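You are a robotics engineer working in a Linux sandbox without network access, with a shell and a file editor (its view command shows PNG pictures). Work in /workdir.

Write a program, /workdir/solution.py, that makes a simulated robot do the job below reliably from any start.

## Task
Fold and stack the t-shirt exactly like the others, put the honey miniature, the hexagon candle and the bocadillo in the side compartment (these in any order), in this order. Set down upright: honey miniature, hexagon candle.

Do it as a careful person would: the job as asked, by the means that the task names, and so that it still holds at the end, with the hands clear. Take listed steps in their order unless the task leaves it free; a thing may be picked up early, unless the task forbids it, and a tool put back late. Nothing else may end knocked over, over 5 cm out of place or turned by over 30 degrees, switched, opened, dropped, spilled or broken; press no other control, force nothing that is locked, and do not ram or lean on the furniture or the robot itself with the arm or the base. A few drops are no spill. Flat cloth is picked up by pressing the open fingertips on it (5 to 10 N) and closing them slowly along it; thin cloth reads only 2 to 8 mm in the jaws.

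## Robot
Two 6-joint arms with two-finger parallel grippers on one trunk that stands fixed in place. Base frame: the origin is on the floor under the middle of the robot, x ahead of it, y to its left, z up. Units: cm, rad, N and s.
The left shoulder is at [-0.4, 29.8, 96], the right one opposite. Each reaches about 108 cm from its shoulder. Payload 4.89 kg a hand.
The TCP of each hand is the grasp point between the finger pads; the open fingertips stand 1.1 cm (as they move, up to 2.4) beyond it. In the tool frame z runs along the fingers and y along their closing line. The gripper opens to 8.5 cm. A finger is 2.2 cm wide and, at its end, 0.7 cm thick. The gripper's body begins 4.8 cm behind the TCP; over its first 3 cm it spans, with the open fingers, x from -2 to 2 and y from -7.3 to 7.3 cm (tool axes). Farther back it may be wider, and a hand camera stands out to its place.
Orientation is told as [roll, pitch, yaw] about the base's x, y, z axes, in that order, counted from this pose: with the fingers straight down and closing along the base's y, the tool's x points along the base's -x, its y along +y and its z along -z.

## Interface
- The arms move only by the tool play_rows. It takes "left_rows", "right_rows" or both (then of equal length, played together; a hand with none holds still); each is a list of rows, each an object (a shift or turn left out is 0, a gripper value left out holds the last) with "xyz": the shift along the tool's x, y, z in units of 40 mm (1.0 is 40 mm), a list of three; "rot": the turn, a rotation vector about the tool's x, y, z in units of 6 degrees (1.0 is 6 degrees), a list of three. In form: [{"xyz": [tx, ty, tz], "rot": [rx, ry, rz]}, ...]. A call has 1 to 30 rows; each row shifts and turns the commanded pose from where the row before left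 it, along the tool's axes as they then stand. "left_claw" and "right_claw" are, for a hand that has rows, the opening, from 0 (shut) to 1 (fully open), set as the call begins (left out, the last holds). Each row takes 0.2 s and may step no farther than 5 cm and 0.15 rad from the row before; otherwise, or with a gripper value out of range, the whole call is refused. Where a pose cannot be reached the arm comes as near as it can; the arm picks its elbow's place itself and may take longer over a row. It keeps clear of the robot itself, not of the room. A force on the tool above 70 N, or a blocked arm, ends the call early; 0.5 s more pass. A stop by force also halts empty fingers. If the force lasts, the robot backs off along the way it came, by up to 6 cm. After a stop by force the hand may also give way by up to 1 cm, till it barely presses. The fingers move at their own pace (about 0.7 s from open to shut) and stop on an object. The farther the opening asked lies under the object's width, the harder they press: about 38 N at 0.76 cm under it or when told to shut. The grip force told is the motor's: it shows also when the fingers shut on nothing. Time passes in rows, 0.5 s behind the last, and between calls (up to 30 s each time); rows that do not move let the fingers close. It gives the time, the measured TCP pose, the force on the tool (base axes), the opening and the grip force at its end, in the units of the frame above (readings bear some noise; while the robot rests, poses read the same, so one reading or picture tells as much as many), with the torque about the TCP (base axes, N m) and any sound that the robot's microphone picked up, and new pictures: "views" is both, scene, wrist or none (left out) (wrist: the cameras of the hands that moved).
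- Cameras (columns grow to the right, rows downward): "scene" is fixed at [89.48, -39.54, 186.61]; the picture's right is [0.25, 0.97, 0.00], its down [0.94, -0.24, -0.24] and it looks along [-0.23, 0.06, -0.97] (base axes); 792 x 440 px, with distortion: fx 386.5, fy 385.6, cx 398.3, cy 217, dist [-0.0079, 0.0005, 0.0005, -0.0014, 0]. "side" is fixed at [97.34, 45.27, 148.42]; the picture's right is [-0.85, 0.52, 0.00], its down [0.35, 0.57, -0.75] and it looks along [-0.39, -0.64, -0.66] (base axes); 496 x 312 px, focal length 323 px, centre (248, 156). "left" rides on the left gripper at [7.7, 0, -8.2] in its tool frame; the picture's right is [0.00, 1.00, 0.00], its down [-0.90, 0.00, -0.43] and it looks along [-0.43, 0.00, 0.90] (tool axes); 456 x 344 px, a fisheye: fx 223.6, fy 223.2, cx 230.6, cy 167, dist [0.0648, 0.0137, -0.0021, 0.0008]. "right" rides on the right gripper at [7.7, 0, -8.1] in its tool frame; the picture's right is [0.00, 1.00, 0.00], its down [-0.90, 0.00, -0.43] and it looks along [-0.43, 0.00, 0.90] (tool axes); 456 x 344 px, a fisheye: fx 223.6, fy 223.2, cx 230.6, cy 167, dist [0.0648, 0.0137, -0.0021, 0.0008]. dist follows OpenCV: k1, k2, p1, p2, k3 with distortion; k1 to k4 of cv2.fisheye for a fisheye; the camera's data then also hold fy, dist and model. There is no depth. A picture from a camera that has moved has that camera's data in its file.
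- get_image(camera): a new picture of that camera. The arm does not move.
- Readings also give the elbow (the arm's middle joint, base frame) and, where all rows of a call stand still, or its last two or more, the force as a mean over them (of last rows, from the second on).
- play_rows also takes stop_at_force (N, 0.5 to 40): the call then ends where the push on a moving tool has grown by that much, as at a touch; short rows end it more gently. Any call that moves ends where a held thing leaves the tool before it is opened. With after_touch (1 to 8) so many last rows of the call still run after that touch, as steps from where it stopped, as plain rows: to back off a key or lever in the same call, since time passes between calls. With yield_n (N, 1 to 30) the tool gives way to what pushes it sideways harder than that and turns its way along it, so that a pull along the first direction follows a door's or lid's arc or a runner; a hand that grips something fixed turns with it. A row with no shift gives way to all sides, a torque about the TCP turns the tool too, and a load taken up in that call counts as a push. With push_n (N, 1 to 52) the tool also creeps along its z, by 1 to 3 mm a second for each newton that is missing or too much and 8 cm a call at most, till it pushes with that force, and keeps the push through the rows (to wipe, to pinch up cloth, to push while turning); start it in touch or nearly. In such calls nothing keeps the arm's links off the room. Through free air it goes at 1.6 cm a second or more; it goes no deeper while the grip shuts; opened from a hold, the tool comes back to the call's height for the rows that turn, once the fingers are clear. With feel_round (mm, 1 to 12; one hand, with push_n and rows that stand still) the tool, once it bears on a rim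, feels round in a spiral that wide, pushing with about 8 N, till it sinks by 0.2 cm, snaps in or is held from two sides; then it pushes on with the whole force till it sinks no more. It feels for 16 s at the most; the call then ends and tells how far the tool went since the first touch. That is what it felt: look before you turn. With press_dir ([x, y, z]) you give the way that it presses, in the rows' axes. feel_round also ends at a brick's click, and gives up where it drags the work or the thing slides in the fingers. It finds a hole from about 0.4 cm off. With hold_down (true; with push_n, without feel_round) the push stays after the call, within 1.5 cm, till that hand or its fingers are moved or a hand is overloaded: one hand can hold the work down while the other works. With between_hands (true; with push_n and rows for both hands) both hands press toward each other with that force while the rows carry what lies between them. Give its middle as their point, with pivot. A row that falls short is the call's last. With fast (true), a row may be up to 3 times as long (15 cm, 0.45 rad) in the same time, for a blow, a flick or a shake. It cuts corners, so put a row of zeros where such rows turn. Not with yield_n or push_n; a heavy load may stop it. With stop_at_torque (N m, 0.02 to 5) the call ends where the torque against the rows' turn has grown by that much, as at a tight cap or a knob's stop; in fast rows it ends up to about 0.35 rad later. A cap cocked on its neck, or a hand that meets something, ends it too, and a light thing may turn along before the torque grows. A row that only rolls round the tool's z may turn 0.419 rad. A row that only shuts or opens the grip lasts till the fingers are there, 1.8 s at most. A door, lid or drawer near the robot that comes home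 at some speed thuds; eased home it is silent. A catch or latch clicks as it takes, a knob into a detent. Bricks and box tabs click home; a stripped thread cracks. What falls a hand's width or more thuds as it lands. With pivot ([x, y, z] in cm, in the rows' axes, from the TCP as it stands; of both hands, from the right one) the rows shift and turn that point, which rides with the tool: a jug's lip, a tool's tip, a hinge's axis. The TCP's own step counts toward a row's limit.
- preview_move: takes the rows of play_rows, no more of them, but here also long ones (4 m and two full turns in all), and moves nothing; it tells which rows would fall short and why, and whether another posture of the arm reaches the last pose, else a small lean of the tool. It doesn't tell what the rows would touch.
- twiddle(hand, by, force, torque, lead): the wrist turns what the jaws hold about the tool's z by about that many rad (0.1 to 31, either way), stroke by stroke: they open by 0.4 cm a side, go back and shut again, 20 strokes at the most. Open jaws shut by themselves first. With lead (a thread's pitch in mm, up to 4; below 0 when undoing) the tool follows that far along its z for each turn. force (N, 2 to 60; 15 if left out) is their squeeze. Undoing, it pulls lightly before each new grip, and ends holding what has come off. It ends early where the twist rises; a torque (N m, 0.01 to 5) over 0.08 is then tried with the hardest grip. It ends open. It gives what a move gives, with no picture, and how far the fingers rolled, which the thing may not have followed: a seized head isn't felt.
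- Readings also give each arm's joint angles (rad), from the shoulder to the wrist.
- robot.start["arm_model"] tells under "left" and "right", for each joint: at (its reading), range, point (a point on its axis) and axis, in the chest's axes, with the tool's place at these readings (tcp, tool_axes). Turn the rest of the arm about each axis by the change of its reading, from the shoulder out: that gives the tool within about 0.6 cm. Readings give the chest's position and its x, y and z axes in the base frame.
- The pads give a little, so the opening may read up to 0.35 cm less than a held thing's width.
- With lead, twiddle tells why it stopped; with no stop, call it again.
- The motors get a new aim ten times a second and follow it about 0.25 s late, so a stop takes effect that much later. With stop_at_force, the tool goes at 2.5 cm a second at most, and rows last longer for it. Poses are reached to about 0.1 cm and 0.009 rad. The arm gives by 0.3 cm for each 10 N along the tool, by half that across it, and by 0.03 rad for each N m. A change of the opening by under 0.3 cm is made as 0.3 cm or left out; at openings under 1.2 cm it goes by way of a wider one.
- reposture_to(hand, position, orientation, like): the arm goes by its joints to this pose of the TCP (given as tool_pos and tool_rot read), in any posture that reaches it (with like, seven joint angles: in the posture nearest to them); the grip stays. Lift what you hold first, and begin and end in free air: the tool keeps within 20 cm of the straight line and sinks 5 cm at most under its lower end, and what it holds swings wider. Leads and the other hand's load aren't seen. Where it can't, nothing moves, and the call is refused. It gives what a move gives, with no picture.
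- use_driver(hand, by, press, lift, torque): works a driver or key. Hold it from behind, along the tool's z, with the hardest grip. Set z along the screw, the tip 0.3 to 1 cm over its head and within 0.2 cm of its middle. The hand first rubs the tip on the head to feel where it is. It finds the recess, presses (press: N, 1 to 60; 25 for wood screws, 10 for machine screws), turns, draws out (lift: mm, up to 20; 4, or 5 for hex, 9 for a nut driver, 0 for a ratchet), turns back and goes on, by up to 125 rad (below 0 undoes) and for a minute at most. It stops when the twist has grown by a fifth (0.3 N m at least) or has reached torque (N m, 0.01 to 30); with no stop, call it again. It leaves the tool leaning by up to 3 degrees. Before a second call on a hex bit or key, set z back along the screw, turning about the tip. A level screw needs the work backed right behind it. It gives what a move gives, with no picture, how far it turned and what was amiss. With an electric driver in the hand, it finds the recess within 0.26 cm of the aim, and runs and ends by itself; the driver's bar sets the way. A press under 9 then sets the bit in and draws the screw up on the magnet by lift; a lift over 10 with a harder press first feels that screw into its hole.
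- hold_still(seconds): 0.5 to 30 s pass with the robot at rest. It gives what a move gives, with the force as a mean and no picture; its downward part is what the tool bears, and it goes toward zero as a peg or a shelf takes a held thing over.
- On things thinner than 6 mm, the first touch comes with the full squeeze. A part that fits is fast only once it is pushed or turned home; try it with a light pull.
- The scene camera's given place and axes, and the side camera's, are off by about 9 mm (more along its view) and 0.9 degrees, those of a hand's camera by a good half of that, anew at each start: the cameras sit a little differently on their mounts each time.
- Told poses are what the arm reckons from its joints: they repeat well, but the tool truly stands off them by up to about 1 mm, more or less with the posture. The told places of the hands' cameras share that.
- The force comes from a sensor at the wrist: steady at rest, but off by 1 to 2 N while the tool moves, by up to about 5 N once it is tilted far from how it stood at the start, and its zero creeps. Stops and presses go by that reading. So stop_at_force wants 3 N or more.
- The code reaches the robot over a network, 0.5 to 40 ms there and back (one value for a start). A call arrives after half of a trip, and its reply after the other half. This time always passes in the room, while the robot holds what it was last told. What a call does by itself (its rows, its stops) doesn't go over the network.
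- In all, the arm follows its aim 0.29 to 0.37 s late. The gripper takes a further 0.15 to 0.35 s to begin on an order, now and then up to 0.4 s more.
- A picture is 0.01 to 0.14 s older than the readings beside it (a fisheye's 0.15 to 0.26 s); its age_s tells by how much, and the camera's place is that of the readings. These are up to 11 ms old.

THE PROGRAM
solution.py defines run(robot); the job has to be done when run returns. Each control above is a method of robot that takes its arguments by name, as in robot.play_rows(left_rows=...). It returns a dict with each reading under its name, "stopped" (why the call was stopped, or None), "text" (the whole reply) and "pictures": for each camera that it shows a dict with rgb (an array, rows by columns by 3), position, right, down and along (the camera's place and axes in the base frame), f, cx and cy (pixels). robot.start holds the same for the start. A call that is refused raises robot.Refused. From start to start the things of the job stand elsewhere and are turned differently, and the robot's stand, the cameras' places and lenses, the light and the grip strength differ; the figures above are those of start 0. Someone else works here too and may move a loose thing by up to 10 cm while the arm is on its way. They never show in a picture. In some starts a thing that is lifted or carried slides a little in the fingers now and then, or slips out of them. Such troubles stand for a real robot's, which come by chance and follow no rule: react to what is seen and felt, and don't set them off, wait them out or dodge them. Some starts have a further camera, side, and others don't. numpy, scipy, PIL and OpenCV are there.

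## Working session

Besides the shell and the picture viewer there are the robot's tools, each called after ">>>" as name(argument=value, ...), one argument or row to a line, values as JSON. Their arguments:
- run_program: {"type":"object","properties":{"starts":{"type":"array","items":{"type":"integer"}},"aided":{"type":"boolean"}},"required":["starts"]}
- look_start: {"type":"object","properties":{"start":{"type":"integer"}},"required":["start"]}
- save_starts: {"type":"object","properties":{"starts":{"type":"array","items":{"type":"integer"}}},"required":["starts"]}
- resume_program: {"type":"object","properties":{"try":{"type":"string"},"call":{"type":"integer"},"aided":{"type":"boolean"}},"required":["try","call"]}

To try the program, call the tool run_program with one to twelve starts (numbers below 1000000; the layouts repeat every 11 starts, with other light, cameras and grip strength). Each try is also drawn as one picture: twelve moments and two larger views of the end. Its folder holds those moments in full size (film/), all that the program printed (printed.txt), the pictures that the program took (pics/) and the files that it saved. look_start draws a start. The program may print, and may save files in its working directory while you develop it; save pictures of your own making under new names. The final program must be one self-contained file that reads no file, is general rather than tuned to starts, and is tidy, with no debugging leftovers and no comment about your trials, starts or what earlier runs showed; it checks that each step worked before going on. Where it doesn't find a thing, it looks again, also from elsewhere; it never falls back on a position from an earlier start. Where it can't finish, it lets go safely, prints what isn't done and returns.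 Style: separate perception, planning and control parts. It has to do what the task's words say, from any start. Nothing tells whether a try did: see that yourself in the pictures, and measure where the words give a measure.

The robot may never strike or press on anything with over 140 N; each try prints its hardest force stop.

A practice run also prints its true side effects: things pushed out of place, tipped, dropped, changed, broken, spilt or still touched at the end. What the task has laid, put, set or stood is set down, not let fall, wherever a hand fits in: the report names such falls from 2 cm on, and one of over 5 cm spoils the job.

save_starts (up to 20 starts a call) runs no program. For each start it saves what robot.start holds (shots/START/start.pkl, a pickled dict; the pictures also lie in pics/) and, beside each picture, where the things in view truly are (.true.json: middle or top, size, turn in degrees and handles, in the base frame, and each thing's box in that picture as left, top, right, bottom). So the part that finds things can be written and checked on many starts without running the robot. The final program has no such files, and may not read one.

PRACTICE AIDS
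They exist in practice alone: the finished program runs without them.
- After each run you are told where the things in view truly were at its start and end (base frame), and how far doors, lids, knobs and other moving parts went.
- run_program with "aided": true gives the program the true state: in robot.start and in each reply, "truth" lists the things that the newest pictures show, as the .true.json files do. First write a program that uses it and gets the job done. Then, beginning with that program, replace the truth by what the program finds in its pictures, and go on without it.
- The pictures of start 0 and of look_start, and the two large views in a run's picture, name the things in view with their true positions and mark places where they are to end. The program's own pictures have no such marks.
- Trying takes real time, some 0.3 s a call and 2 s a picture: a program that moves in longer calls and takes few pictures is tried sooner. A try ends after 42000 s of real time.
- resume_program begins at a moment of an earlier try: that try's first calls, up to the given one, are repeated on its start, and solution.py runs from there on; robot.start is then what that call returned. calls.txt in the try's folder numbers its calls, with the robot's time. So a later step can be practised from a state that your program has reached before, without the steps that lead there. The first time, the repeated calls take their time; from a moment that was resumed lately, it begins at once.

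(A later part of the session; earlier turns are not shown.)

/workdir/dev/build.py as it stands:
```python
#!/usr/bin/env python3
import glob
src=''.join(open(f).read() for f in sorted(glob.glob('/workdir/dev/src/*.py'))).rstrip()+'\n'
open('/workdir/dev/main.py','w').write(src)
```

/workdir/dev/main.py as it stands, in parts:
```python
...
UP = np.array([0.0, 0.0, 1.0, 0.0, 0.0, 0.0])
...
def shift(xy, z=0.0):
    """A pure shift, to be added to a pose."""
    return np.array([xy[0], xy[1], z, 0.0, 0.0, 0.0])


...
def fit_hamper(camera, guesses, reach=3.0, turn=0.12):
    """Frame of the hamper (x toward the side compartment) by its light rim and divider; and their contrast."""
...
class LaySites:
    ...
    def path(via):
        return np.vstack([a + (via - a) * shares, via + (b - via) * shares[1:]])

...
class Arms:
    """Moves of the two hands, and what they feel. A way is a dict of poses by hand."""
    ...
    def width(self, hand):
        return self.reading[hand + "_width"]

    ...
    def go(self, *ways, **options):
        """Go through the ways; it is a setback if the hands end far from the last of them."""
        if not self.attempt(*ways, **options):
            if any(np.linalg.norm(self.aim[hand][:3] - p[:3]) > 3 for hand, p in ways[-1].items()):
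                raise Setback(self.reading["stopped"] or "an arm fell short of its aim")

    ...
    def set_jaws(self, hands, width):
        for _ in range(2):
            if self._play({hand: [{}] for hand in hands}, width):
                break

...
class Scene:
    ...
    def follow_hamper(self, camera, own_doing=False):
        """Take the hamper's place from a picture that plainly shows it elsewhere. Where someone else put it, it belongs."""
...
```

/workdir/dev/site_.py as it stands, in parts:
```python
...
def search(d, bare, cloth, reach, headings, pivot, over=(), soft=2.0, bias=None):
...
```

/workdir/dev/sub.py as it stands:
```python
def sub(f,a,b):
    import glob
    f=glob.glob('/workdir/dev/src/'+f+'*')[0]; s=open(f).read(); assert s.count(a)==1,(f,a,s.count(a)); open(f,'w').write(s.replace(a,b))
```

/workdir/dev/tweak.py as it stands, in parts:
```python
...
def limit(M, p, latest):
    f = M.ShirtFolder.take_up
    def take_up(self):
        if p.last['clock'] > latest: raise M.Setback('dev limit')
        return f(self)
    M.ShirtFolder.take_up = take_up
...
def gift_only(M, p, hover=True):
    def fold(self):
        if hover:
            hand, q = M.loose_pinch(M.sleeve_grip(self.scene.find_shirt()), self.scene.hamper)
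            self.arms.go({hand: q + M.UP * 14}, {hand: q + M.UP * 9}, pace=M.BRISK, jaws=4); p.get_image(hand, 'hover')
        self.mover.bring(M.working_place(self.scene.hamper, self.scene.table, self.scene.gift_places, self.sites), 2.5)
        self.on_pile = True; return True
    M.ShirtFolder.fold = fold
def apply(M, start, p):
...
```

```bash
cd /workdir/dev/src; cat 60_planning.py; cd ..; cat tweak.py harness.py rs.py
```

```text
# ======================================================================================
# Planning
# ======================================================================================

def radial(hand, xy):
    """Heading from an arm's base to a place."""
    return azimuth(np.asarray(xy)[:2] - ARM_BASE[hand][:2])


def radius(hand, points):
    return np.linalg.norm(np.asarray(points)[..., :2] - ARM_BASE[hand][:2], axis=-1)


def natural_yaw(hand, xy, yaw, period=2 * np.pi):
    """Of the yaws that serve equally well, the one that twists the wrist least."""
    return radial(hand, xy) + wrap(yaw - radial(hand, xy), period)


def arm_state(hand, p):
    """The reach that an arm has to spare at a pose, and its wrist's roll."""
    position, axes = tcp_of(p)
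    wrist = position - 24.2 * axes[:, 2] - ARM_BASE[hand]
    plane = azimuth(wrist) + SIDE[hand] * np.arcsin(13.3 / max(np.hypot(*wrist[:2]), 14))
    normal = np.r_[heading(plane + np.pi / 2), 0]
    out = unit(np.cross(axes[:, 2], normal))
    spare = 81.6 - np.linalg.norm(wrist - 10 * out + SIDE[hand] * 13.3 * normal)
    return spare, np.arctan2(axes[:, 1] @ out, -axes[:, 0] @ out)


def within_reach(hand, p):
    """The same place of the fingertips, with as much more outward lean and as much less twist as the arm needs."""
    if arm_state(hand, p)[0] < 0.7:
        outward = np.r_[0, 0, 0, 0, heading(radial(hand, p))]
        low, high = 0.0, max(0.0, 1.15 + (p[2] - 96) / 100 - p[4:] @ outward[4:])
        for _ in range(9):
            middle = (low + high) / 2
            low, high = (low, middle) if arm_state(hand, p + outward * middle)[0] >= 0.7 else (middle, high)
        p = p + outward * high
    twist = p[3] - radial(hand, p)
    roll = wrap(arm_state(hand, p)[1] + twist) - twist
    return p + np.r_[0, 0, 0, roll - np.clip(roll, -2.95, 2.95), 0, 0]


def pinch_pose(hand, xy, z, yaw, width, lean=0.0, play=1.3):
    """Both open fingertips on a surface at height z, as near to the wished yaw and lean as the arm can."""
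    options = [(turn, tilt) for turn in np.arange(-play, play + 0.01, 0.1) for tilt in np.arange(-0.8, 0.81, 0.1)]
    for turn, tilt in sorted(options, key=lambda o: o[0] ** 2 + 2 * (o[1] - lean) ** 2):
        lift = 1.1 * abs(np.sin(tilt)) - finger_retreat(width) * np.cos(tilt)
        p = pose(xy, z + lift, natural_yaw(hand, xy, yaw + turn), tilt)
        spare, roll = arm_state(hand, p)
        if spare > 1 and abs(roll) < 2.8 and arm_state(hand, p + 4 * UP)[0] > 1:
            return p
    return None


def camera_pose(hand, xy, z, turn=0.0, back=0.0, side=0.0, lean=0.0):
    """Fingertips at height z with the camera `back` short of straight above a place; from afar it leans to see it."""
    yaw = radial(hand, xy) + turn
    tips = Frame(xy, yaw)((side, CAMERA_MOUNT[0] - back))
    outward, excess = heading(radial(hand, tips)), radius(hand, tips) - np.clip(radius(hand, tips), 36, 98)
    p = pose(tips - excess * outward, z, yaw, lean)
    p[4:] += outward * np.arctan2(max(excess, 0), z - TABLE_Z + 6)
    return p


def hang_pose(hand, length):
    xy = (68, SIDE[hand] * 20)
    return pose(xy, CATCH_Z + length, -SIDE[hand] * 0.3, 1.25, radial(hand, xy))


def side_view(hand, top, turn, away):
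    """A pose from which a hand sees the lower end of the shirt that hangs from `top`."""
    yaw = 1.1 * radial(hand, top) + SIDE[hand] * turn
    return pose(top[:2] + (2, 0) - away * heading(yaw), CATCH_Z + 0.5, yaw, 1.05)


def cloth_hold(hand, point, lean):
    """A pose for holding one end of a line of cloth between the hands."""
    return pose(point, point[2], radial(hand, point) - SIDE[hand] * 0.5, lean)


def swing(aims, middle, across, span, slopes, leans):
    """Ways that turn the slack line between the hands about its middle, which travels to a new place."""
    start, ways = (aims["left"][:3] + aims["right"][:3]) / 2, []
    for share, slope, lean in zip(np.linspace(0, 1, len(slopes) + 1)[1:], slopes, leans):
        half = span / 2 * np.r_[across * np.cos(slope), np.sin(slope)]
        ways.append({hand: cloth_hold(hand, start + (middle - start) * share + SIDE[hand] * half, lean) for hand in HANDS})
    return ways


def trajectory(aims, ways, pace):
    """For each hand that the ways name, its poses row by row. The hands pass each way together."""
    hands = [hand for hand in HANDS if any(hand in way for way in ways)]
    poses, times, last = {hand: [aims[hand]] for hand in hands}, [0.0], dict(aims)
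    for way in ways:
        change = {hand: way.get(hand, last[hand]) - last[hand] for hand in hands}
        parts = 1 + int(max(np.linalg.norm(c * [1, 1, 1, 10, 10, 10]) for c in change.values()) / 3)
        for share in np.arange(1, parts + 1) / parts:
            rows = 1e-6
            for hand in hands:
                poses[hand].append(within_reach(hand, last[hand] + change[hand] * share))
                step = poses[hand][-1] - poses[hand][-2]
                turn = abs(step[3]) + np.linalg.norm(step[4:])
                rows = max(rows, (np.linalg.norm(step[:3]) + TIP * np.linalg.norm(step[4:])) / pace.step, turn / pace.turn)
            times.append(times[-1] + rows)
        last.update(way)
    ticks = np.linspace(0, times[-1], int(np.ceil(times[-1])) + 1)
    window = np.ones(int(np.ceil(pace.smooth)))
    window[[0, -1]] -= (len(window) - pace.smooth) / 2

    def rounded(values):
        padded = np.pad(np.interp(ticks, times, values), len(window) - 1, "edge")
        return np.convolve(padded, window / window.sum(), "valid")[1:]

    return {hand: np.apply_along_axis(rounded, 0, np.array(poses[hand])) for hand in hands}


def rows_along(start, poses):
    """The rows of play_rows that lead from a pose through others."""
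    rows, (position, axes) = [], tcp_of(start)
    for next_position, next_axes in map(tcp_of, poses):
        rows.append({"xyz": (axes.T @ (next_position - position) / 4).tolist(),
                     "rot": (Rotation.from_matrix(axes.T @ next_axes).as_rotvec() / np.radians(6)).tolist()})
        position, axes = next_position, next_axes
    return rows


def crowding(*margins):
    """A cost that grows steeply as any margin runs out; margins are summed over their last axis."""
    return sum(np.exp(-np.clip(margin, -30, 30) / 1.5).sum(-1) for margin in margins)


def placements(xs, ys, headings):
    return np.stack(np.meshgrid(xs, ys, np.radians(headings) - np.pi / 2), -1).reshape(-1, 3)


def seen_from(trials, points):
    """Points of the room in the axes of each of the placements."""
    offsets = np.asarray(points)[None] - trials[:, None, :2]
    cos, sin = np.cos(trials[:, 2:]), np.sin(trials[:, 2:])
    return np.stack([cos * offsets[..., 0] + sin * offsets[..., 1], cos * offsets[..., 1] - sin * offsets[..., 0]], -1)


class LaySites:
    """Places to lay the shirt out: its shoulders on bare table and within reach, its sweep clear of the gifts."""

    COLLAR = np.array([0.0, 41.0])
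    SHOULDERS = [(-SHOULDER_X, 39.5), (SHOULDER_X, 39.5)]
    NECK = [(-7, 42), (0, 43), (7, 42)]
    CHEST = [(-20, 33), (-10, 33), (0, 33), (10, 33), (-3, 24), (10, 24)]
    BODY = [(15, 2), (24, 32), (-24, 32), (0, 14), (-15, 25)]
    SWEEP = np.array([(15, 2), (26, 33), (17.4, 42.7), (7.4, 47.2), (-3, 46.8), (-15, 40), (-25, 32)]) - COLLAR

    def __init__(self, table, gifts, drift):
        lying = Frame(-self.COLLAR, np.pi / 2).moved(*drift)
        trials = placements(np.arange(25, 105.0), np.arange(-80, 60.0), np.arange(180, 269, 4))
        cost = 0.3 * (trials[:, 2] - np.radians(135)) ** 2
        for hand, shoulder, farthest in zip(("right", "left"), lying(self.SHOULDERS), (104, 108)):
            hold = DIAGONAL[hand] - self.COLLAR
            begin = hold + (LAY_RUN + 1) * heading(np.pi / 2 - HANG_SKEW)
            radii = radius(hand, placed(np.array([shoulder, hold, begin]), trials))
            cost += crowding((100, farthest, 110) - radii, radii[:, 2:] - 30)
        trials, cost = trials[cost < 3], cost[cost < 3]
        for points, margin in ((self.SHOULDERS, 3), (self.NECK, 0), (self.BODY, -5)):
            cost += crowding(-outside(table, placed(lying(points), trials)) - margin)
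        if len(gifts):
            cost += crowding(outside(self.SWEEP, seen_from(trials, gifts)) - 4.2)
        best = np.argsort(cost)[:18000:3]
        self.trials, self.cost = trials[best], cost[best]
        self.points = placed(lying(self.SHOULDERS + self.NECK + self.CHEST), self.trials)

    def beside(self, hamper):
        """The frame in which to lay the shirt at the best site beside the hamper, and that site's cost."""
        gaps = (np.abs(hamper.local(self.points)) - np.array(HAMPER_SIZE) / 2).max(-1)
        cost = self.cost + crowding(gaps[:, :5] - (5.5, 5.5, 1, 1, 1)) + 0.15 * (gaps[:, 5:] < 0).sum(1)
        x, y, turn = self.trials[cost.argmin()]
        return Frame((x, y), turn + np.pi / 2).moved(*-self.COLLAR), float(cost.min())


def pile_margin(hampers):
    """Reach to spare for folding on the pile, for each placement of the hamper."""
    left, *right = np.moveaxis(placed(np.array([(-17.2, -8.6), (5.3, 4.0), (-26, -12)]), hampers), 1, 0)
    return np.c_[107 - radius("left", left), (93, 98) - radius("right", right).T]


def as_placement(frame):
    return np.r_[frame.origin, frame.angle - np.pi / 2]


def hamper_route(start, goal, gifts):
    """Frames through which to slide the hamper so that it keeps clear of the gifts."""
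    a, b = as_placement(start), as_placement(goal)
    b[2] = a[2] + wrap(b[2] - a[2])
    shares = np.linspace(0, 1, 12)[:, None]

    def path(via):
        return np.vstack([a + (via - a) * shares, via + (b - via) * shares[1:]])

    def cost(via):
        length = distance(a, via) + distance(via, b) + 10 * (abs(via[2] - a[2]) + abs(b[2] - via[2]))
        return length / 20 + (crowding(outside(HAMPER_BOX, seen_from(path(via), gifts)) - 6).max() if len(gifts) else 0)

    detours = np.stack(np.meshgrid(np.arange(-15, 16, 3), np.arange(-15, 16, 3), (-0.3, 0, 0.3)), -1).reshape(-1, 3)
    return [Frame(p[:2], p[2] + np.pi / 2) for p in path(min((a + b) / 2 + detours, key=cost))]


def working_place(hamper, table, gifts, sites):
    """Where the hamper has to stand for both hands to fold on its pile, with room beside it to lay the shirt out."""
    here = as_placement(hamper)
    trials = placements(np.arange(45, 100, 2.5), np.arange(-30, 40, 2.5), np.arange(185, 236, 10))
    cost = crowding(pile_margin(trials), -outside(table, trials[:, None, :2]) - 11)
    cost += 0.03 * np.maximum(outside(table, placed(HAMPER_BOX, trials)), 0).sum(1)
    cost += 0.7 + np.linalg.norm(trials[:, :2] - here[:2], axis=1) / 150 + np.abs(wrap(trials[:, 2] - here[2])) / 4
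    if len(gifts):
        cost += crowding(outside(HAMPER_BOX, seen_from(trials, gifts)) - 5.5)
    options = [(crowding(pile_margin(here[None]))[0], hamper)]
    options += [(cost[i], Frame(trials[i, :2], trials[i, 2] + np.pi / 2)) for i in np.argsort(cost)[:500]]
    return min(options, key=lambda option: option[0] + sites.beside(option[1])[1])[1]


def protruding_grip(footprint):
    """The point of a heap's outline that stands out most from the outline to either side."""
    offsets, angles = footprint.outline - footprint.middle, np.radians(np.arange(0, 360, 5))
    ahead, left, right = ((offsets @ heading(angles + turn)).max(0) for turn in (0, 0.87, -0.87))
    outward = heading(angles[(2 * ahead - left - right).argmax()])
    return Grip(footprint.outline[(offsets @ outward).argmax()] - 1.2 * outward, -outward, False)


def sleeve_grip(footprint):
    """A dropped shirt's sleeves end at opposite ends of the heap; the one across from its point lays it face up."""
    across = protruding_grip(footprint).inward
    outward = heading(azimuth(across) - 0.4)
    tip = footprint.outline[(footprint.outline @ outward).argmax()]
    return Grip(Frame(tip, azimuth(outward))((0.2, -1.0)), -across, True)


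def middle_grip(footprint):
    return Grip(footprint.middle, protruding_grip(footprint).inward, False)


def loose_pinch(grip, hamper):
    """The hand and the pose for a grip; none if it is out of reach or a wall of the hamper could get between the jaws."""
    gap = outside(hamper(HAMPER_BOX), grip.place)
    if gap > 3.2 or gap < -2.2 and hamper.local(grip.place)[0] < DIVIDER_X - 3:
        for hand in ("right", "left"):
            p = pinch_pose(hand, grip.place, TABLE_Z - 0.1, azimuth(-grip.inward), 4)
            if p is not None:
                return hand, p
    return None, None


def catch_pose(hand, cloth, tip, bite):
    """Level fingers round the lowest tip of the hanging shirt, from the side where least other cloth gets between."""
    low = cloth[cloth[:, 2] < tip[2] + bite + 1.6]
    natural = 1.1 * radial(hand, tip)

    def cost(turn):
        across, ahead = Frame(tip, natural + turn).local(low).T
        foreign = (np.hypot(across, ahead) > 2.5) & (np.abs(across) < 5) & (ahead < 3.2)
        return 0.05 * foreign.sum() + abs(turn + SIDE[hand] * 0.4)

    yaw = natural + min(np.arange(-0.6, 0.51, 0.1) * SIDE[hand], key=cost)
    return pose(tip[:2] + 2.2 * heading(yaw), tip[2] + bite, yaw, np.pi / 2)


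def shoulder_pinches(shirt, hamper):
    """For each hand, how far from the middle it pinches the shoulder line and its pose there; None if one can't."""
    pinches, width = {}, SHOULDER_JAWS
    for hand in HANDS:
        for clearance, x in product((2.8, 1.9), SHOULDER_X + np.array([0, -0.5, 0.5, -1, 1, -1.5, 1.5, -2, 2, -2.5, -3])):
            place = shirt((SIDE[hand] * x, top_edge(x) - SHOULDER_BITE + width / 2))
            if outside(hamper(HAMPER_BOX), place - shirt.y * width / 2) > clearance:
                p = pinch_pose(hand, place, TABLE_Z - 0.05, azimuth(-SIDE[hand] * shirt.x), width, 0.1)
                if p is not None:
                    pinches[hand] = x, p + np.r_[0, 0, 0.05 * width, 0, -0.1 * shirt.y]
                    break
    return pinches if len(pinches) == 2 else None


def gift_yaw(hand, gift, neighbours, wished):
    """The yaw at which to take a gift: square to its sides, the fingers clear of its neighbours."""
    def cost(yaw):
        fingers = Frame(gift.place, yaw)([(-4, 0), (4, 0)])
        gaps = [np.linalg.norm(fingers - neighbour, axis=1) - 4 for neighbour in neighbours]
        return crowding(*gaps) + 0.1 * abs(yaw - wished)

    yaws = gift.angle + np.arange(0, np.pi - 0.01, gift.kind.symmetry or np.pi / 12)
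    return min((natural_yaw(hand, gift.place, yaw, np.pi) for yaw in yaws), key=cost)


def low_route(start, goal, neighbours, pile):
    """A point through which to carry a gift just above the hamper's rim, past the pile and other gifts; and the cost."""
    vias = (start + goal) / 2 + np.stack(np.meshgrid(np.arange(-30, 31, 1.5), np.arange(-30, 31, 1.5)), -1).reshape(-1, 1, 2)
    shares = np.linspace(0.1, 1, 10)[:, None]
    paths = np.hstack([start + (vias - start) * shares, goal + (vias - goal) * shares])
    gaps = [outside(pile(PILE_BOX), paths) - 6] + [np.linalg.norm(paths - n, axis=-1) - 6 for n in neighbours]
    cost = (np.linalg.norm(vias - start, axis=-1) + np.linalg.norm(vias - goal, axis=-1))[:, 0]
    cost += 8 * crowding(np.min(gaps, -1).T)
    return vias[cost.argmin(), 0], float(cost.min())


import inspect, numpy as np
SNAPS = ('stretch',)
def limit(M, p, latest):
    f = M.ShirtFolder.take_up
    def take_up(self):
        if p.last['clock'] > latest: raise M.Setback('dev limit')
        return f(self)
    M.ShirtFolder.take_up = take_up
def after_stretch(M, caller, action):
    st = M.Arms.stretch
    def stretch(self, *a):
        st(self, *a)
        if any(f.function == caller for f in inspect.stack()[:4]): action(self)
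    M.Arms.stretch = stretch
def once(f):
    done = []
    def g(*a):
        if not done: done.append(1); f(*a)
    return g
def gift_only(M, p, hover=True):
    def fold(self):
        if hover:
            hand, q = M.loose_pinch(M.sleeve_grip(self.scene.find_shirt()), self.scene.hamper)
            self.arms.go({hand: q + M.UP * 14}, {hand: q + M.UP * 9}, pace=M.BRISK, jaws=4); p.get_image(hand, 'hover')
        self.mover.bring(M.working_place(self.scene.hamper, self.scene.table, self.scene.gift_places, self.sites), 2.5)
        self.on_pile = True; return True
    M.ShirtFolder.fold = fold
def apply(M, start, p):
    if start >= 1000: gift_only(M, p); return
    if start % 2: M.SHOULDER_BITE = 2.6
    forced = start in (553, 554, 556)
    limit(M, p, 330 if forced else 190)
    if start in (553, 554):
        cf = M.ShirtFolder.check_fold
        @once
        def fail(): raise M.Setback('forced untidy')
        def check_fold(self):
            cf(self); fail()
        M.ShirtFolder.check_fold = check_fold
    if start == 556:
        fs = M.ShirtFolder.fold_sides
        @once
        def fail(self):
            self.scene.look("right", self.scene.pile((self.MIDDLE_X, 0)), 112, 0, 16, 0)
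            raise M.Setback('forced doubled')
        def fold_sides(self):
            fail(self); fs(self)
        M.ShirtFolder.fold_sides = fold_sides
"""dev only: runs main.run with logging and picture capture"""
import sys, time, pickle, inspect, traceback, numpy as np, importlib, os
np.set_printoptions(precision=2, suppress=True, linewidth=220)
def short(v):
    if type(v).__name__ == 'Frame': return f'F({v.origin[0]:.1f},{v.origin[1]:.1f},{np.degrees(v.angle)%360:.1f})'
    if type(v).__name__ == 'GiftKind': return v.name[:5]
    if isinstance(v, np.ndarray): return str(v) if v.size < 13 else f'arr{v.shape}'
    if isinstance(v, (float, np.floating)): return f'{v:.3g}'
    if isinstance(v, dict): return '{' + ' '.join(f'{k[0]}:{short(x)}' for k, x in v.items()) + '}'
    if isinstance(v, (list, tuple)): return '(' + ' '.join(short(x) for x in v[:8]) + ')'
    return str(v) if v is None or isinstance(v, (int, str, bool, np.bool_)) else type(v).__name__
class Proxy:
    def __init__(s, robot, M):
        s.r = robot; s.M = M; s.Refused = robot.Refused; s.start = {k: v for k, v in robot.start.items() if k != 'truth'}; s.last = robot.start
        s.f = open('log.txt', 'a'); s.t0 = time.time(); s.calls = 0; s.n = 0; s.scene = None; s.save = True
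    def say(s, *a): print(f"#{s.calls} [{s.last['clock']:.0f}s r{time.time()-s.t0:.0f}]", *a, file=s.f, flush=True)
    def state(s): return ' '.join(f"{h[0].upper()}{np.array(s.last[h+'_tool_pos'])} F{np.round(s.last[h+'_force'],1)} w{s.last[h+'_width']}" for h in ('left', 'right'))
    def where(s):
        names = [f.f_code.co_name for f, _ in traceback.walk_stack(None) if f.f_code.co_filename.endswith('main.py')]
        return next((n for n in names if n not in ('camera', 'look', '<listcomp>', '_play', 'attempt', 'go', 'move', 'carry', 'set_jaws', 'travel')), '').strip('_')
    def play_rows(s, **k):
        try: s.last = r = s.r.play_rows(**k); s.calls += 1
        except s.Refused as e: s.say('  !! REFUSED', s.where(), str(e)[:150]); raise
        bad = [l for l in r['text'].split('\n') if 'out of reach' in l or 'short' in l or 'would meet' in l]
        if bad: s.say('  !!', s.where(), bad[0][:220])
        if r['stopped']: s.say('  !!' if 'stop_at_force' not in k else '  touch', s.where(), r['stopped'][:110], s.state())
        w = s.where()
        if w in ('press', 'stretch', 'grasp') or any(k.get(h+'_claw') == 0 for h in ('left', 'right')): s.say('    ', w, s.state(), *([f"g{r['left_grip_force']}/{r['right_grip_force']}"] if w == 'grasp' else []))
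        return {k: v for k, v in r.items() if k != 'truth'}
    def hold_still(s, **k):
        s.last = r = s.r.hold_still(**k); s.calls += 1; s.say('   hold', s.state()); return {k: v for k, v in r.items() if k != 'truth'}
    def get_image(s, camera, tag=None):
        r = s.r.get_image(camera=camera); s.calls += 1; sc = s.scene
        if s.save:
            d = {'pic': r['pictures'][camera], 'truth': r.get('truth'), 'error': sc and sc.errors.get(camera), 'state': {k: v for k, v in s.last.items() if k not in ('pictures', 'text', 'truth')}}
            if sc and sc.pile_in_hamper: d['pile'] = (sc.pile.origin, sc.pile.angle); d['pile_z'] = sc.pile_z; d['table'] = sc.table
            pickle.dump(d, open(f'{s.n:03d}{tag or s.where()}_{camera}.pkl', 'wb')); s.n += 1
        return {k: v for k, v in r.items() if k != 'truth'}
    def extra(s, tag):
        for c in ('scene', 'side'):
            if c in s.start['pictures']: s.get_image(c, tag)
def instrument(M, p, snaps=()):
    def wrap_fn(owner, name, show_args=False):
        f = getattr(owner, name)
        def g(*a, **k):
            if owner is not M: p.say('>', name)
            if name == 'survey': p.scene = a[0]
            t = time.process_time()
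            try: r = f(*a, **k)
            except M.Setback as e: p.say('< SETBACK', name, e, p.state()); raise
            if owner is M: p.say('  ', name, short(r), f'cpu{time.process_time()-t:.1f}')
            else: p.say('<', name, short(r), p.state())
            if name in snaps: p.extra('after_' + name.strip('_'))
            return r
        setattr(owner, name, g)
    for n in 'spot_pile calibrate fit_pile fit_hamper spot_gifts spot_loose_cloth sleeve_grip protruding_grip loose_pinch lowest_point catch_pose fit_collar shoulder_pinches judge_fold fit_gift working_place'.split(): wrap_fn(M, n)
    for c, names in ((M.Scene, 'survey find_shirt'), (M.HamperMover, '_slide'), (M.ShirtFolder, 'take_up _catch_lowest _change_hands lay_out check_lay take_shoulders lay_double fold_sides _pat check_fold put_down'), (M.GiftPacker, '_carry')):
        for n in names.split(): wrap_fn(c, n)
    st = M.Arms.stretch
    def stretch(self, *a):
        st(self, *a); p.say('   span', round(self.span(), 1))
        if 'stretch' in snaps: p.extra('stretch_' + inspect.stack()[1].function)
    M.Arms.stretch = stretch
def run(robot, start):
    import main as M, tweak
    p = Proxy(robot, M); tweak.apply(M, start, p); instrument(M, p, tweak.SNAPS)
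    try: M.run(p)
    except Exception: p.say(traceback.format_exc()); print('CRASH')
    p.extra('end'); p.say('end')
"""resume experiments"""
import numpy as np, pickle
from main import *
np.set_printoptions(precision=2, suppress=True)
P=Frame((58.4,-15.7),np.radians(232))
def show(robot,a,tag):
    r=a.reading; t=robot.get_image(camera='scene')['truth']; f=[P.local(np.array(x['centre'])).round(1).tolist()+[x.get('tilt')] for x in t if x['name'].startswith('folded')]
    loc=lambda v:np.r_[np.array(v[:2])@P.x,np.array(v[:2])@P.y,v[2]]
    print(tag,'%.1f'%r['clock'],*[f"{h[0]} z{r[h+'_tool_pos'][2]} F{loc(r[h+'_force']).round(0)} T{loc(r[h+'_torque'])} w{r[h+'_width']}" for h in HANDS],f[:1])
def run(robot):
    a=Arms(robot); v=open('/workdir/dev/variant.txt').read().split()
    show(robot,a,'start')
    for h in HANDS:
        if v[0]=='base': a.set_jaws([h],0)
        if v[0]=='rise':
            up=rows_along(a.aim[h],[a.aim[h]+UP*float(v[2])]); a._play({h:[{}]*int(v[1])+up},0)
        if v[0]=='steps':
            for w in (4.5,3.5,2.5,1.5): a.set_jaws([h],w); show(robot,a,f'{h}{w}')
            a.set_jaws([h],0)
        if v[0]=='two':
            a.set_jaws([h],2.75); show(robot,a,f'{h} half')
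            a.go({h:a.aim[h]+UP*float(v[1])},jaws=0,rest=4)
        show(robot,a,h)
    a.go({h:a.aim[h]+UP*3 for h in HANDS}); show(robot,a,'up')
```

```bash
cd /workdir/dev; grep -n "own_doing" src/*.py; cp -r src src_021; cat > e1.py <<'EOF'
from sub import sub
sub('70','''    def pinch(self, way, width, force, farther, wanted=None):
        """Press open fingertips on cloth and shut them, one hand after the other so that neither drags what lies beneath.

        A hand that gets less than wanted tries again farther in.
        """
''','''    def pinch(self, way, width, force, farther, wanted=None, ease=0.0):
        """Press open fingertips on cloth and shut them, one hand after the other so that neither drags what lies beneath.

        The fingers grow longer as they shut; on a loose pile the hand eases up by as much.
        A hand that gets less than wanted spreads the cloth out again and tries farther in.
        """
''')
sub('70','''            for hand in way:
                self.set_jaws([hand], 0)
            way = {hand: p + shift(farther[hand]) for hand, p in way.items() if self.width(hand) < wanted[hand]}
            if not way or not tries_left:
                break
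            self.set_jaws(way, 1.5)
''','''            for hand in way:
                if ease:
                    self.set_jaws([hand], width / 2)
                    self.go({hand: self.aim[hand] + UP * ease}, jaws=0, rest=4)
                else:
                    self.set_jaws([hand], 0)
            way = {hand: p + shift(farther[hand]) for hand, p in way.items() if self.width(hand) < wanted[hand]}
            if not way or not tries_left:
                break
            self.set_jaws(way, 1.5)
            if ease:
                self.go({hand: self.aim[hand] - UP * ease for hand in way}, jaws=width, rest=4)
''')
sub('85','''{"right": 0.46, "left": 0.28})''','''{"right": 0.38, "left": 0.26}, 0.5)''')
sub('80','''    def follow_hamper(self, camera, own_doing=False):
        """Take the hamper's place from a picture that plainly shows it elsewhere. Where someone else put it, it belongs."""
        _, believed = fit_hamper(camera, [self.hamper], 0.5, 0.02)
        if believed < 0.05:
            hamper, contrast = fit_hamper(camera, [self.hamper], 11, 0.4)
            if contrast > max(0.05, 1.4 * believed):
                if self.hamper is self.hamper_home and not own_doing:
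                    self.hamper_home = hamper
                self.hamper = hamper
''','''    def follow_hamper(self, camera):
        """Take the hamper's place from a picture that plainly shows it elsewhere."""
        _, believed = fit_hamper(camera, [self.hamper], 0.5, 0.02)
        hamper, contrast = fit_hamper(camera, [self.hamper], 11, 0.4)
        if contrast > max(0.04, 1.25 * believed):
            self.hamper = hamper
''')
EOF
python e1.py && python build.py && python - <<'EOF'
import re
s=open('/workdir/dev/tweak.py').read()
i=s.index('def apply(')
s=s[:i]+'''def apply(M, start, p):
    if start >= 1000 and start < 2000: gift_only(M, p); return
    limit(M, p, 190)
    if start in (663, 664, 666):
        pn = M.Arms.pinch
        def pinch(self, way, width, force, farther, wanted=None, ease=0.0):
            if ease:
                class W(dict):
                    n = 0
                    def __getitem__(s, k):
                        if k == 'right':
                            s.n += 1
                            if s.n == 1: return 9
                        return dict.__getitem__(s, k)
                wanted = W(wanted)
            return pn(self, way, width, force, farther, wanted, ease)
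        M.Arms.pinch = pinch
'''
open('/workdir/dev/tweak.py','w').write(s)
EOF
cat > /workdir/solution.py <<'EOF'
import sys, os, re
sys.path.insert(0, '/workdir/dev')
def run(robot):
    import harness
    m = re.search(r'start(\d+)', os.getcwd())
    harness.run(robot, int(m.group(1)) if m else 0)
EOF
cat dryall.sh; time bash dryall.sh up
```

```text
src/80_scene.py:87:    def follow_hamper(self, camera, own_doing=False):
src/80_scene.py:93:                if self.hamper is self.hamper_home and not own_doing:
for m in ${@:-up down bad flip short untidy}; do ( python dry.py $m > /tmp/dry_$m.txt 2>&1 ) & done; wait
for m in ${@:-up down bad flip short untidy}; do echo == $m; grep -v "^Done\|Setback with the shirt: it does not lie face up\|fold is not neat\|cannot be pinched" /tmp/dry_$m.txt | sed 's/layout //; s/ clock /:/; s/ calls.*//' | tr '\n' ';' | cut -c1-1200; echo; done
== up
/workdir/dev/harness.py:22: UserWarning: Gimbal lock detected. Setting third angle to zero since it is not possible to uniquely determine all angles.;  try: s.last = r = s.r.play_rows(**k); s.calls += 1;/workdir/dev/dry.py:11: UserWarning: Gimbal lock detected. Setting third angle to zero since it is not possible to uniquely determine all angles.;  out=old(**kw);0:253;1:254;2:262;3:220;4:219;5:218;6:219;7:256;8:219;9:252;10:256;

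real	0m41.749s
user	0m39.779s
sys	0m1.927s
```

>>> run_program(
  starts=[660,661,662,663,664,665,666,667,668,669,670,673],
  aided=true,
)

```text
start 660: the program ran to its end; ended at 300 s after 188 calls; force stops 0; side effects: none; picture: runs/022_start660/film.png
truly, at the start (base frame, cm): yellow t-shirt middle [86.6, -64.5, 77.7], its own corners (two of the hem, then the upper outer ends) [[89.2, -62.2, 74.7], [85.8, -63.0, 74.6], [76.7, -61.2, 74.6], [94.3, -71.0, 75.0]], the middle of its top edge [84.5, -68.8, 74.7], 20% lying open; honey miniature middle [53.6, -21.0, 78.1], turned -67.0 degrees; side compartment top [58.3, 8.3, 75.1], turned 142.0 degrees; hexagon candle middle [56.5, -27.7, 77.8], turned -67.0 degrees; bocadillo middle [59.6, -34.9, 76.6], turned -67.0 degrees; folded yellow t-shirt middle [72.1, -2.6, 78.2], turned 142.0 degrees; gift hamper middle [68.3, 0.4, 76.3], turned 142.0 degrees; folded yellow t-shirt middle [72.2, -3.3, 76.1], turned 141.0 degrees; gift board middle [56.7, -28.1, 74.9], turned -67.0 degrees
truly, at the end (base frame, cm): yellow t-shirt middle [72.6, -1.2, 80.5], its own corners (two of the hem, then the upper outer ends) [[68.2, -6.0, 79.8], [63.5, -5.9, 79.4], [70.4, -5.2, 81.0], [66.8, -0.4, 79.3]], the middle of its top edge [66.5, -10.7, 79.4], 28% lying open; honey miniature middle [63.2, 15.2, 77.9], turned 36.0 degrees; side compartment top [58.3, 8.3, 75.1], turned 141.0 degrees; hexagon candle middle [58.1, 8.3, 77.6], turned 52.0 degrees; bocadillo middle [53.1, 1.9, 76.4], turned 50.0 degrees
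Done.

start 661: the program ran to its end; ended at 304 s after 190 calls; force stops 0; side effects: none; picture: runs/022_start661/film.png
truly, at the start (base frame, cm): yellow t-shirt middle [95.2, -68.1, 77.7], its own corners (two of the hem, then the upper outer ends) [[97.3, -65.3, 74.7], [94.1, -66.7, 74.6], [84.8, -66.6, 74.6], [103.9, -73.1, 75.0]], the middle of its top edge [93.8, -72.6, 74.7], 19% lying open; honey miniature middle [57.5, -40.2, 78.1], turned 137.0 degrees; side compartment top [54.6, 1.3, 75.1], turned 120.0 degrees; hexagon candle middle [52.1, -35.3, 77.8], turned 137.0 degrees; bocadillo middle [46.3, -29.9, 76.6], turned 137.0 degrees; folded yellow t-shirt middle [63.5, -13.9, 78.2], turned 121.0 degrees; gift hamper middle [61.1, -9.7, 76.3], turned 120.0 degrees; folded yellow t-shirt middle [63.2, -13.7, 76.1], turned 120.0 degrees; gift board middle [51.8, -34.9, 74.9], turned 137.0 degrees
truly, at the end (base frame, cm): yellow t-shirt middle [63.6, -13.3, 80.5], its own corners (two of the hem, then the upper outer ends) [[58.3, -17.9, 79.7], [55.0, -14.7, 79.4], [60.5, -12.9, 79.8], [57.6, -12.0, 79.3]], the middle of its top edge [54.8, -18.7, 79.4], 27% lying open; honey miniature middle [47.4, -2.9, 77.9], turned 137.0 degrees; side compartment top [54.6, 1.4, 75.1], turned 121.0 degrees; hexagon candle middle [54.8, 1.5, 77.6], turned -149.0 degrees; bocadillo middle [61.5, 5.5, 76.4], turned -149.0 degrees
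Done.

start 662: the program ran to its end; ended at 310 s after 190 calls; force stops 0; side effects: none; picture: runs/022_start662/film.png
truly, at the start (base frame, cm): yellow t-shirt middle [77.2, -4.7, 77.7], its own corners (two of the hem, then the upper outer ends) [[80.7, -4.3, 74.7], [77.5, -3.0, 74.6], [71.2, 3.8, 74.6], [79.7, -14.6, 75.0]], the middle of its top edge [73.0, -6.9, 74.7], 19% lying open; honey miniature middle [73.7, 45.1, 78.1], turned 86.0 degrees; side compartment top [97.6, 70.1, 75.1], turned 86.0 degrees; hexagon candle middle [74.2, 52.4, 77.8], turned 86.0 degrees; bocadillo middle [74.7, 60.3, 76.6], turned 86.0 degrees; gift board middle [74.2, 52.9, 74.9], turned 86.0 degrees
truly, at the end (base frame, cm): yellow t-shirt middle [95.8, 52.8, 80.6], its own corners (two of the hem, then the upper outer ends) [[90.2, 53.1, 80.2], [88.1, 58.2, 79.4], [94.2, 54.6, 79.9], [92.0, 57.4, 79.3]], the middle of its top edge [85.5, 53.2, 78.6], 27% lying open; honey miniature middle [88.4, 70.8, 77.9], turned 10.0 degrees; side compartment top [97.3, 70.0, 75.1], turned 86.0 degrees; hexagon candle middle [105.4, 69.4, 77.6], turned -7.0 degrees; bocadillo middle [96.9, 70.3, 76.4], turned -3.0 degrees
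Done.

start 663: the program ran to its end; ended at 259 s after 173 calls; force stops 0; side effects: none; picture: runs/022_start663/film.png
truly, at the start (base frame, cm): yellow t-shirt middle [82.4, -68.8, 77.7], its own corners (two of the hem, then the upper outer ends) [[85.0, -66.4, 74.7], [81.6, -67.3, 74.6], [72.4, -65.7, 74.6], [90.3, -75.2, 75.0]], the middle of its top edge [80.4, -73.1, 74.7], 19% lying open; honey miniature middle [43.4, -29.7, 78.1], turned -45.0 degrees; side compartment top [46.5, 2.8, 75.1], turned 146.0 degrees; hexagon candle middle [48.6, -34.9, 77.8], turned -45.0 degrees; bocadillo middle [54.2, -40.4, 76.6], turned -45.0 degrees; folded yellow t-shirt middle [61.0, -7.1, 78.2], turned 146.0 degrees; folded yellow t-shirt middle [61.2, -7.8, 76.1], turned 145.0 degrees; gift hamper middle [57.0, -4.4, 76.3], turned 146.0 degrees; gift board middle [49.0, -35.2, 74.9], turned -45.0 degrees
truly, at the end (base frame, cm): yellow t-shirt middle [61.4, -6.1, 80.5], its own corners (two of the hem, then the upper outer ends) [[57.1, -10.8, 80.2], [53.1, -11.3, 79.4], [60.9, -8.3, 80.1], [55.1, -7.1, 79.4]], the middle of its top edge [56.1, -15.2, 79.4], 27% lying open; honey miniature middle [51.1, 9.4, 77.9], turned 81.0 degrees; side compartment top [46.4, 2.9, 75.1], turned 146.0 degrees; hexagon candle middle [46.3, 2.4, 77.6], turned 56.0 degrees; bocadillo middle [41.7, -4.4, 76.4], turned 56.0 degrees
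Done.

start 664: the program ran to its end; ended at 265 s after 175 calls; force stops 0; side effects: none; picture: runs/022_start664/film.png
truly, at the start (base frame, cm): yellow t-shirt middle [90.0, -82.6, 77.7], its own corners (two of the hem, then the upper outer ends) [[92.7, -80.4, 74.7], [89.2, -81.1, 74.6], [80.2, -78.8, 74.6], [97.3, -89.6, 75.0]], the middle of its top edge [87.6, -86.8, 74.7], 19% lying open; honey miniature middle [51.3, -40.7, 78.1], turned 156.0 degrees; side compartment top [44.4, -5.0, 75.1], turned 142.0 degrees; hexagon candle middle [44.6, -37.7, 77.8], turned 156.0 degrees; bocadillo middle [37.4, -34.5, 76.6], turned 156.0 degrees; folded yellow t-shirt middle [58.4, -15.7, 78.2], turned 143.0 degrees; gift hamper middle [54.5, -12.8, 76.3], turned 142.0 degrees; folded yellow t-shirt middle [58.5, -16.5, 76.1], turned 142.0 degrees; gift board middle [44.2, -37.5, 74.9], turned 156.0 degrees
truly, at the end (base frame, cm): yellow t-shirt middle [58.6, -15.1, 80.5], its own corners (two of the hem, then the upper outer ends) [[54.1, -20.5, 80.1], [50.1, -19.5, 79.4], [57.6, -17.9, 80.0], [53.9, -15.5, 79.4]], the middle of its top edge [52.7, -24.3, 79.4], 29% lying open; honey miniature middle [39.4, -11.8, 77.9], turned 163.0 degrees; side compartment top [44.4, -4.9, 75.1], turned 142.0 degrees; hexagon candle middle [44.2, -5.2, 77.6], turned -128.0 degrees; bocadillo middle [49.2, 1.1, 76.4], turned -128.0 degrees
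Done.

start 665: the program ran to its end; ended at 290 s after 186 calls; force stops 0; side effects: none; picture: runs/022_start665/film.png
truly, at the start (base frame, cm): yellow t-shirt middle [91.8, -69.5, 77.7], its own corners (two of the hem, then the upper outer ends) [[94.5, -67.2, 74.7], [91.0, -67.9, 74.6], [82.0, -65.8, 74.6], [99.3, -76.3, 75.0]], the middle of its top edge [89.6, -73.7, 74.7], 19% lying open; honey miniature middle [49.8, -36.2, 78.1], turned 140.0 degrees; side compartment top [47.2, -3.6, 75.1], turned 150.0 degrees; hexagon candle middle [44.2, -31.5, 77.8], turned 140.0 degrees; bocadillo middle [38.1, -26.4, 76.6], turned 140.0 degrees; folded yellow t-shirt middle [62.5, -12.3, 78.2], turned 150.0 degrees; gift hamper middle [58.3, -10.0, 76.3], turned 150.0 degrees; folded yellow t-shirt middle [62.6, -12.9, 76.1], turned 150.0 degrees; gift board middle [43.8, -31.2, 74.9], turned 140.0 degrees
truly, at the end (base frame, cm): yellow t-shirt middle [63.2, -11.1, 80.6], its own corners (two of the hem, then the upper outer ends) [[61.5, -15.1, 79.8], [56.0, -16.2, 79.6], [62.1, -15.6, 80.2], [56.8, -13.5, 79.3]], the middle of its top edge [58.2, -21.5, 79.4], 29% lying open; honey miniature middle [42.9, -11.0, 77.9], turned 140.0 degrees; side compartment top [47.2, -3.6, 75.1], turned 150.0 degrees; hexagon candle middle [47.2, -3.7, 77.6], turned -120.0 degrees; bocadillo middle [51.2, 3.4, 76.4], turned -120.0 degrees
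Setback with the shirt: the hands do not hold the ends of its diagonal
Done.

start 666: the program ran to its end; ended at 305 s after 214 calls; force stops 0; side effects: none; picture: runs/022_start666/film.png
truly, at the start (base frame, cm): yellow t-shirt middle [95.2, -59.1, 77.7], its own corners (two of the hem, then the upper outer ends) [[98.2, -57.3, 74.7], [94.7, -57.5, 74.6], [86.1, -54.0, 74.6], [101.6, -67.0, 75.0]], the middle of its top edge [92.4, -62.9, 74.7], 19% lying open; honey miniature middle [54.6, -25.8, 78.1], turned 144.0 degrees; side compartment top [54.7, 8.9, 75.1], turned 125.0 degrees; hexagon candle middle [48.7, -21.5, 77.8], turned 144.0 degrees; bocadillo middle [42.4, -16.8, 76.6], turned 144.0 degrees; folded yellow t-shirt middle [64.8, -5.5, 78.2], turned 125.0 degrees; gift hamper middle [62.0, -1.6, 76.3], turned 125.0 degrees; folded yellow t-shirt middle [64.2, -5.2, 76.1], turned 124.0 degrees; gift board middle [48.3, -21.2, 74.9], turned 144.0 degrees
truly, at the end (base frame, cm): yellow t-shirt middle [64.9, -5.1, 80.5], its own corners (two of the hem, then the upper outer ends) [[59.1, -12.7, 79.4], [56.3, -8.0, 79.4], [63.3, -6.4, 79.7], [58.6, -3.6, 79.3]], the middle of its top edge [56.1, -11.5, 79.4], 28% lying open; honey miniature middle [51.6, -21.0, 77.4], turned -149.0 degrees; side compartment top [54.7, 8.9, 75.1], turned 125.0 degrees; hexagon candle middle [54.8, 9.0, 77.6], turned -146.0 degrees; bocadillo middle [61.5, 13.6, 76.4], turned -146.0 degrees
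Setback with a gift: stopped in row 5 (right hand): the held thing left the tool; the commanded pose is now the measured one
Not done: put the honey miniature in the side compartment

start 667: the program ran to its end; ended at 324 s after 204 calls; force stops 0; side effects: none; picture: runs/022_start667/film.png
truly, at the start (base frame, cm): yellow t-shirt middle [91.1, -76.5, 77.7], its own corners (two of the hem, then the upper outer ends) [[93.5, -74.0, 74.7], [90.2, -75.1, 74.6], [81.0, -74.0, 74.6], [99.3, -82.4, 75.0]], the middle of its top edge [89.4, -81.0, 74.7], 19% lying open; honey miniature middle [43.2, -30.6, 78.1], turned -46.0 degrees; side compartment top [60.2, -2.5, 75.1], turned 113.0 degrees; hexagon candle middle [48.3, -35.8, 77.8], turned -46.0 degrees; bocadillo middle [53.8, -41.4, 76.6], turned -46.0 degrees; folded yellow t-shirt middle [67.1, -18.8, 78.2], turned 113.0 degrees; gift hamper middle [65.2, -14.4, 76.3], turned 113.0 degrees; gift board middle [48.6, -36.2, 74.9], turned -46.0 degrees; folded yellow t-shirt middle [67.1, -19.0, 76.1], turned 112.0 degrees
truly, at the end (base frame, cm): yellow t-shirt middle [68.4, -17.1, 80.5], its own corners (two of the hem, then the upper outer ends) [[60.3, -18.7, 79.5], [57.4, -17.8, 79.4], [67.5, -15.3, 79.8], [64.4, -15.1, 79.3]], the middle of its top edge [59.8, -23.1, 79.8], 27% lying open; honey miniature middle [67.7, 1.3, 77.9], turned -19.0 degrees; side compartment top [60.4, -2.5, 75.1], turned 114.0 degrees; hexagon candle middle [60.1, -2.5, 77.6], turned 25.0 degrees; bocadillo middle [52.6, -6.0, 76.4], turned 22.0 degrees
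Setback with a gift: stopped in row 8 (right hand): the held thing left the tool; the commanded pose is now the measured one
Done.

start 668: the program ran to its end; ended at 259 s after 168 calls; force stops 0; side effects: none; picture: runs/022_start668/film.png
truly, at the start (base frame, cm): yellow t-shirt middle [88.8, -81.0, 77.7], its own corners (two of the hem, then the upper outer ends) [[89.8, -77.6, 74.7], [87.3, -80.1, 74.6], [78.6, -83.3, 74.6], [98.8, -82.4, 75.0]], the middle of its top edge [89.3, -85.7, 74.7], 19% lying open; honey miniature middle [38.6, -35.8, 78.1], turned 117.0 degrees; side compartment top [56.9, -7.0, 75.1], turned 124.0 degrees; hexagon candle middle [35.3, -29.3, 77.8], turned 117.0 degrees; bocadillo middle [31.7, -22.3, 76.6], turned 117.0 degrees; gift board middle [35.1, -28.9, 74.9], turned 117.0 degrees; gift hamper middle [64.0, -17.7, 76.3], turned 124.0 degrees; folded yellow t-shirt middle [66.7, -21.7, 78.2], turned 124.0 degrees; folded yellow t-shirt middle [66.1, -21.4, 76.1], turned 123.0 degrees
truly, at the end (base frame, cm): yellow t-shirt middle [67.7, -21.4, 80.5], its own corners (two of the hem, then the upper outer ends) [[62.4, -26.7, 79.4], [58.4, -24.7, 79.4], [65.9, -24.2, 80.5], [63.3, -19.3, 79.3]], the middle of its top edge [59.0, -28.6, 79.4], 28% lying open; honey miniature middle [49.8, -11.9, 77.9], turned 136.0 degrees; side compartment top [56.9, -7.0, 75.1], turned 124.0 degrees; hexagon candle middle [56.7, -7.3, 77.6], turned -147.0 degrees; bocadillo middle [63.7, -2.7, 76.4], turned 33.0 degrees
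Done.

start 669: the program ran to its end; ended at 310 s after 191 calls; force stops 0; side effects: none; picture: runs/022_start669/film.png
truly, at the start (base frame, cm): yellow t-shirt middle [86.4, -62.8, 77.7], its own corners (two of the hem, then the upper outer ends) [[89.0, -60.5, 74.7], [85.6, -61.2, 74.6], [76.5, -59.2, 74.6], [93.9, -69.5, 75.0]], the middle of its top edge [84.2, -67.0, 74.7], 20% lying open; honey miniature middle [59.5, -38.9, 78.1], turned 135.0 degrees; side compartment top [52.8, -1.6, 75.1], turned 141.0 degrees; hexagon candle middle [54.3, -33.8, 77.8], turned 135.0 degrees; bocadillo middle [48.7, -28.2, 76.6], turned 135.0 degrees; folded yellow t-shirt middle [66.5, -12.7, 78.2], turned 141.0 degrees; gift hamper middle [62.7, -9.7, 76.3], turned 141.0 degrees; folded yellow t-shirt middle [66.5, -13.4, 76.1], turned 140.0 degrees; gift board middle [54.0, -33.4, 74.9], turned 135.0 degrees
truly, at the end (base frame, cm): yellow t-shirt middle [67.7, -11.0, 80.6], its own corners (two of the hem, then the upper outer ends) [[64.5, -17.1, 79.8], [60.9, -16.5, 79.4], [65.6, -15.7, 80.8], [61.8, -10.3, 79.3]], the middle of its top edge [61.6, -20.4, 79.4], 28% lying open; honey miniature middle [47.6, -8.7, 77.9], turned 141.0 degrees; side compartment top [53.0, -1.6, 75.1], turned 142.0 degrees; hexagon candle middle [52.9, -1.9, 77.6], turned -128.0 degrees; bocadillo middle [57.6, 4.1, 76.4], turned -127.0 degrees
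Setback with the shirt: the fold is not neat
Setback with the shirt: dev limit
Setback with the shirt: dev limit
Setback with the shirt: dev limit
Setback with the shirt: dev limit
Setback with the shirt: dev limit
Setback with the shirt: dev limit
Setback with the shirt: dev limit
Not done: fold the t-shirt neatly onto its pile

start 670: the program ran to its end; ended at 299 s after 188 calls; force stops 0; side effects: none; picture: runs/022_start670/film.png
truly, at the start (base frame, cm): yellow t-shirt middle [96.4, -67.8, 77.7], its own corners (two of the hem, then the upper outer ends) [[99.4, -66.0, 74.7], [95.9, -66.2, 74.6], [87.3, -62.8, 74.6], [102.9, -75.6, 75.0]], the middle of its top edge [93.6, -71.6, 74.7], 20% lying open; honey miniature middle [45.2, -28.2, 78.1], turned -14.0 degrees; side compartment top [66.3, 3.9, 75.1], turned 129.0 degrees; hexagon candle middle [52.3, -29.9, 77.8], turned -14.0 degrees; bocadillo middle [60.0, -31.8, 76.6], turned -14.0 degrees; folded yellow t-shirt middle [77.4, -9.9, 78.2], turned 129.0 degrees; gift hamper middle [74.3, -6.1, 76.3], turned 129.0 degrees; folded yellow t-shirt middle [76.8, -9.7, 76.1], turned 128.0 degrees; gift board middle [52.8, -30.1, 74.9], turned -14.0 degrees
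truly, at the end (base frame, cm): yellow t-shirt middle [77.9, -8.8, 80.7], its own corners (two of the hem, then the upper outer ends) [[71.9, -11.5, 79.8], [69.6, -12.4, 79.5], [76.8, -9.9, 81.0], [71.9, -7.6, 79.3]], the middle of its top edge [70.0, -16.1, 79.7], 27% lying open; honey miniature middle [72.5, 9.5, 77.9], turned 29.0 degrees; side compartment top [66.4, 3.7, 75.1], turned 128.0 degrees; hexagon candle middle [66.1, 3.6, 77.6], turned 40.0 degrees; bocadillo middle [59.8, -1.4, 76.4], turned 37.0 degrees
Done.

start 673: the program ran to its end; ended at 302 s after 190 calls; force stops 0; side effects: none; picture: runs/022_start673/film.png
truly, at the start (base frame, cm): yellow t-shirt middle [77.2, -4.7, 77.7], its own corners (two of the hem, then the upper outer ends) [[80.7, -4.3, 74.7], [77.5, -3.0, 74.6], [71.2, 3.8, 74.6], [79.7, -14.6, 75.0]], the middle of its top edge [73.0, -6.9, 74.7], 19% lying open; honey miniature middle [73.7, 45.1, 78.1], turned 86.0 degrees; side compartment top [97.6, 70.1, 75.1], turned 86.0 degrees; hexagon candle middle [74.2, 52.4, 77.8], turned 86.0 degrees; bocadillo middle [74.7, 60.3, 76.6], turned 86.0 degrees
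truly, at the end (base frame, cm): yellow t-shirt middle [95.0, 52.1, 80.5], its own corners (two of the hem, then the upper outer ends) [[87.3, 53.3, 79.5], [86.5, 54.8, 79.4], [92.4, 51.7, 80.7], [92.4, 57.5, 79.3]], the middle of its top edge [84.0, 53.3, 79.1], 27% lying open; honey miniature middle [90.9, 69.4, 77.9], turned 3.0 degrees; side compartment top [96.9, 70.2, 75.1], turned 86.0 degrees; hexagon candle middle [105.3, 69.4, 77.6], turned -8.0 degrees; bocadillo middle [96.6, 70.3, 76.4], turned -3.0 degrees
Done.
```

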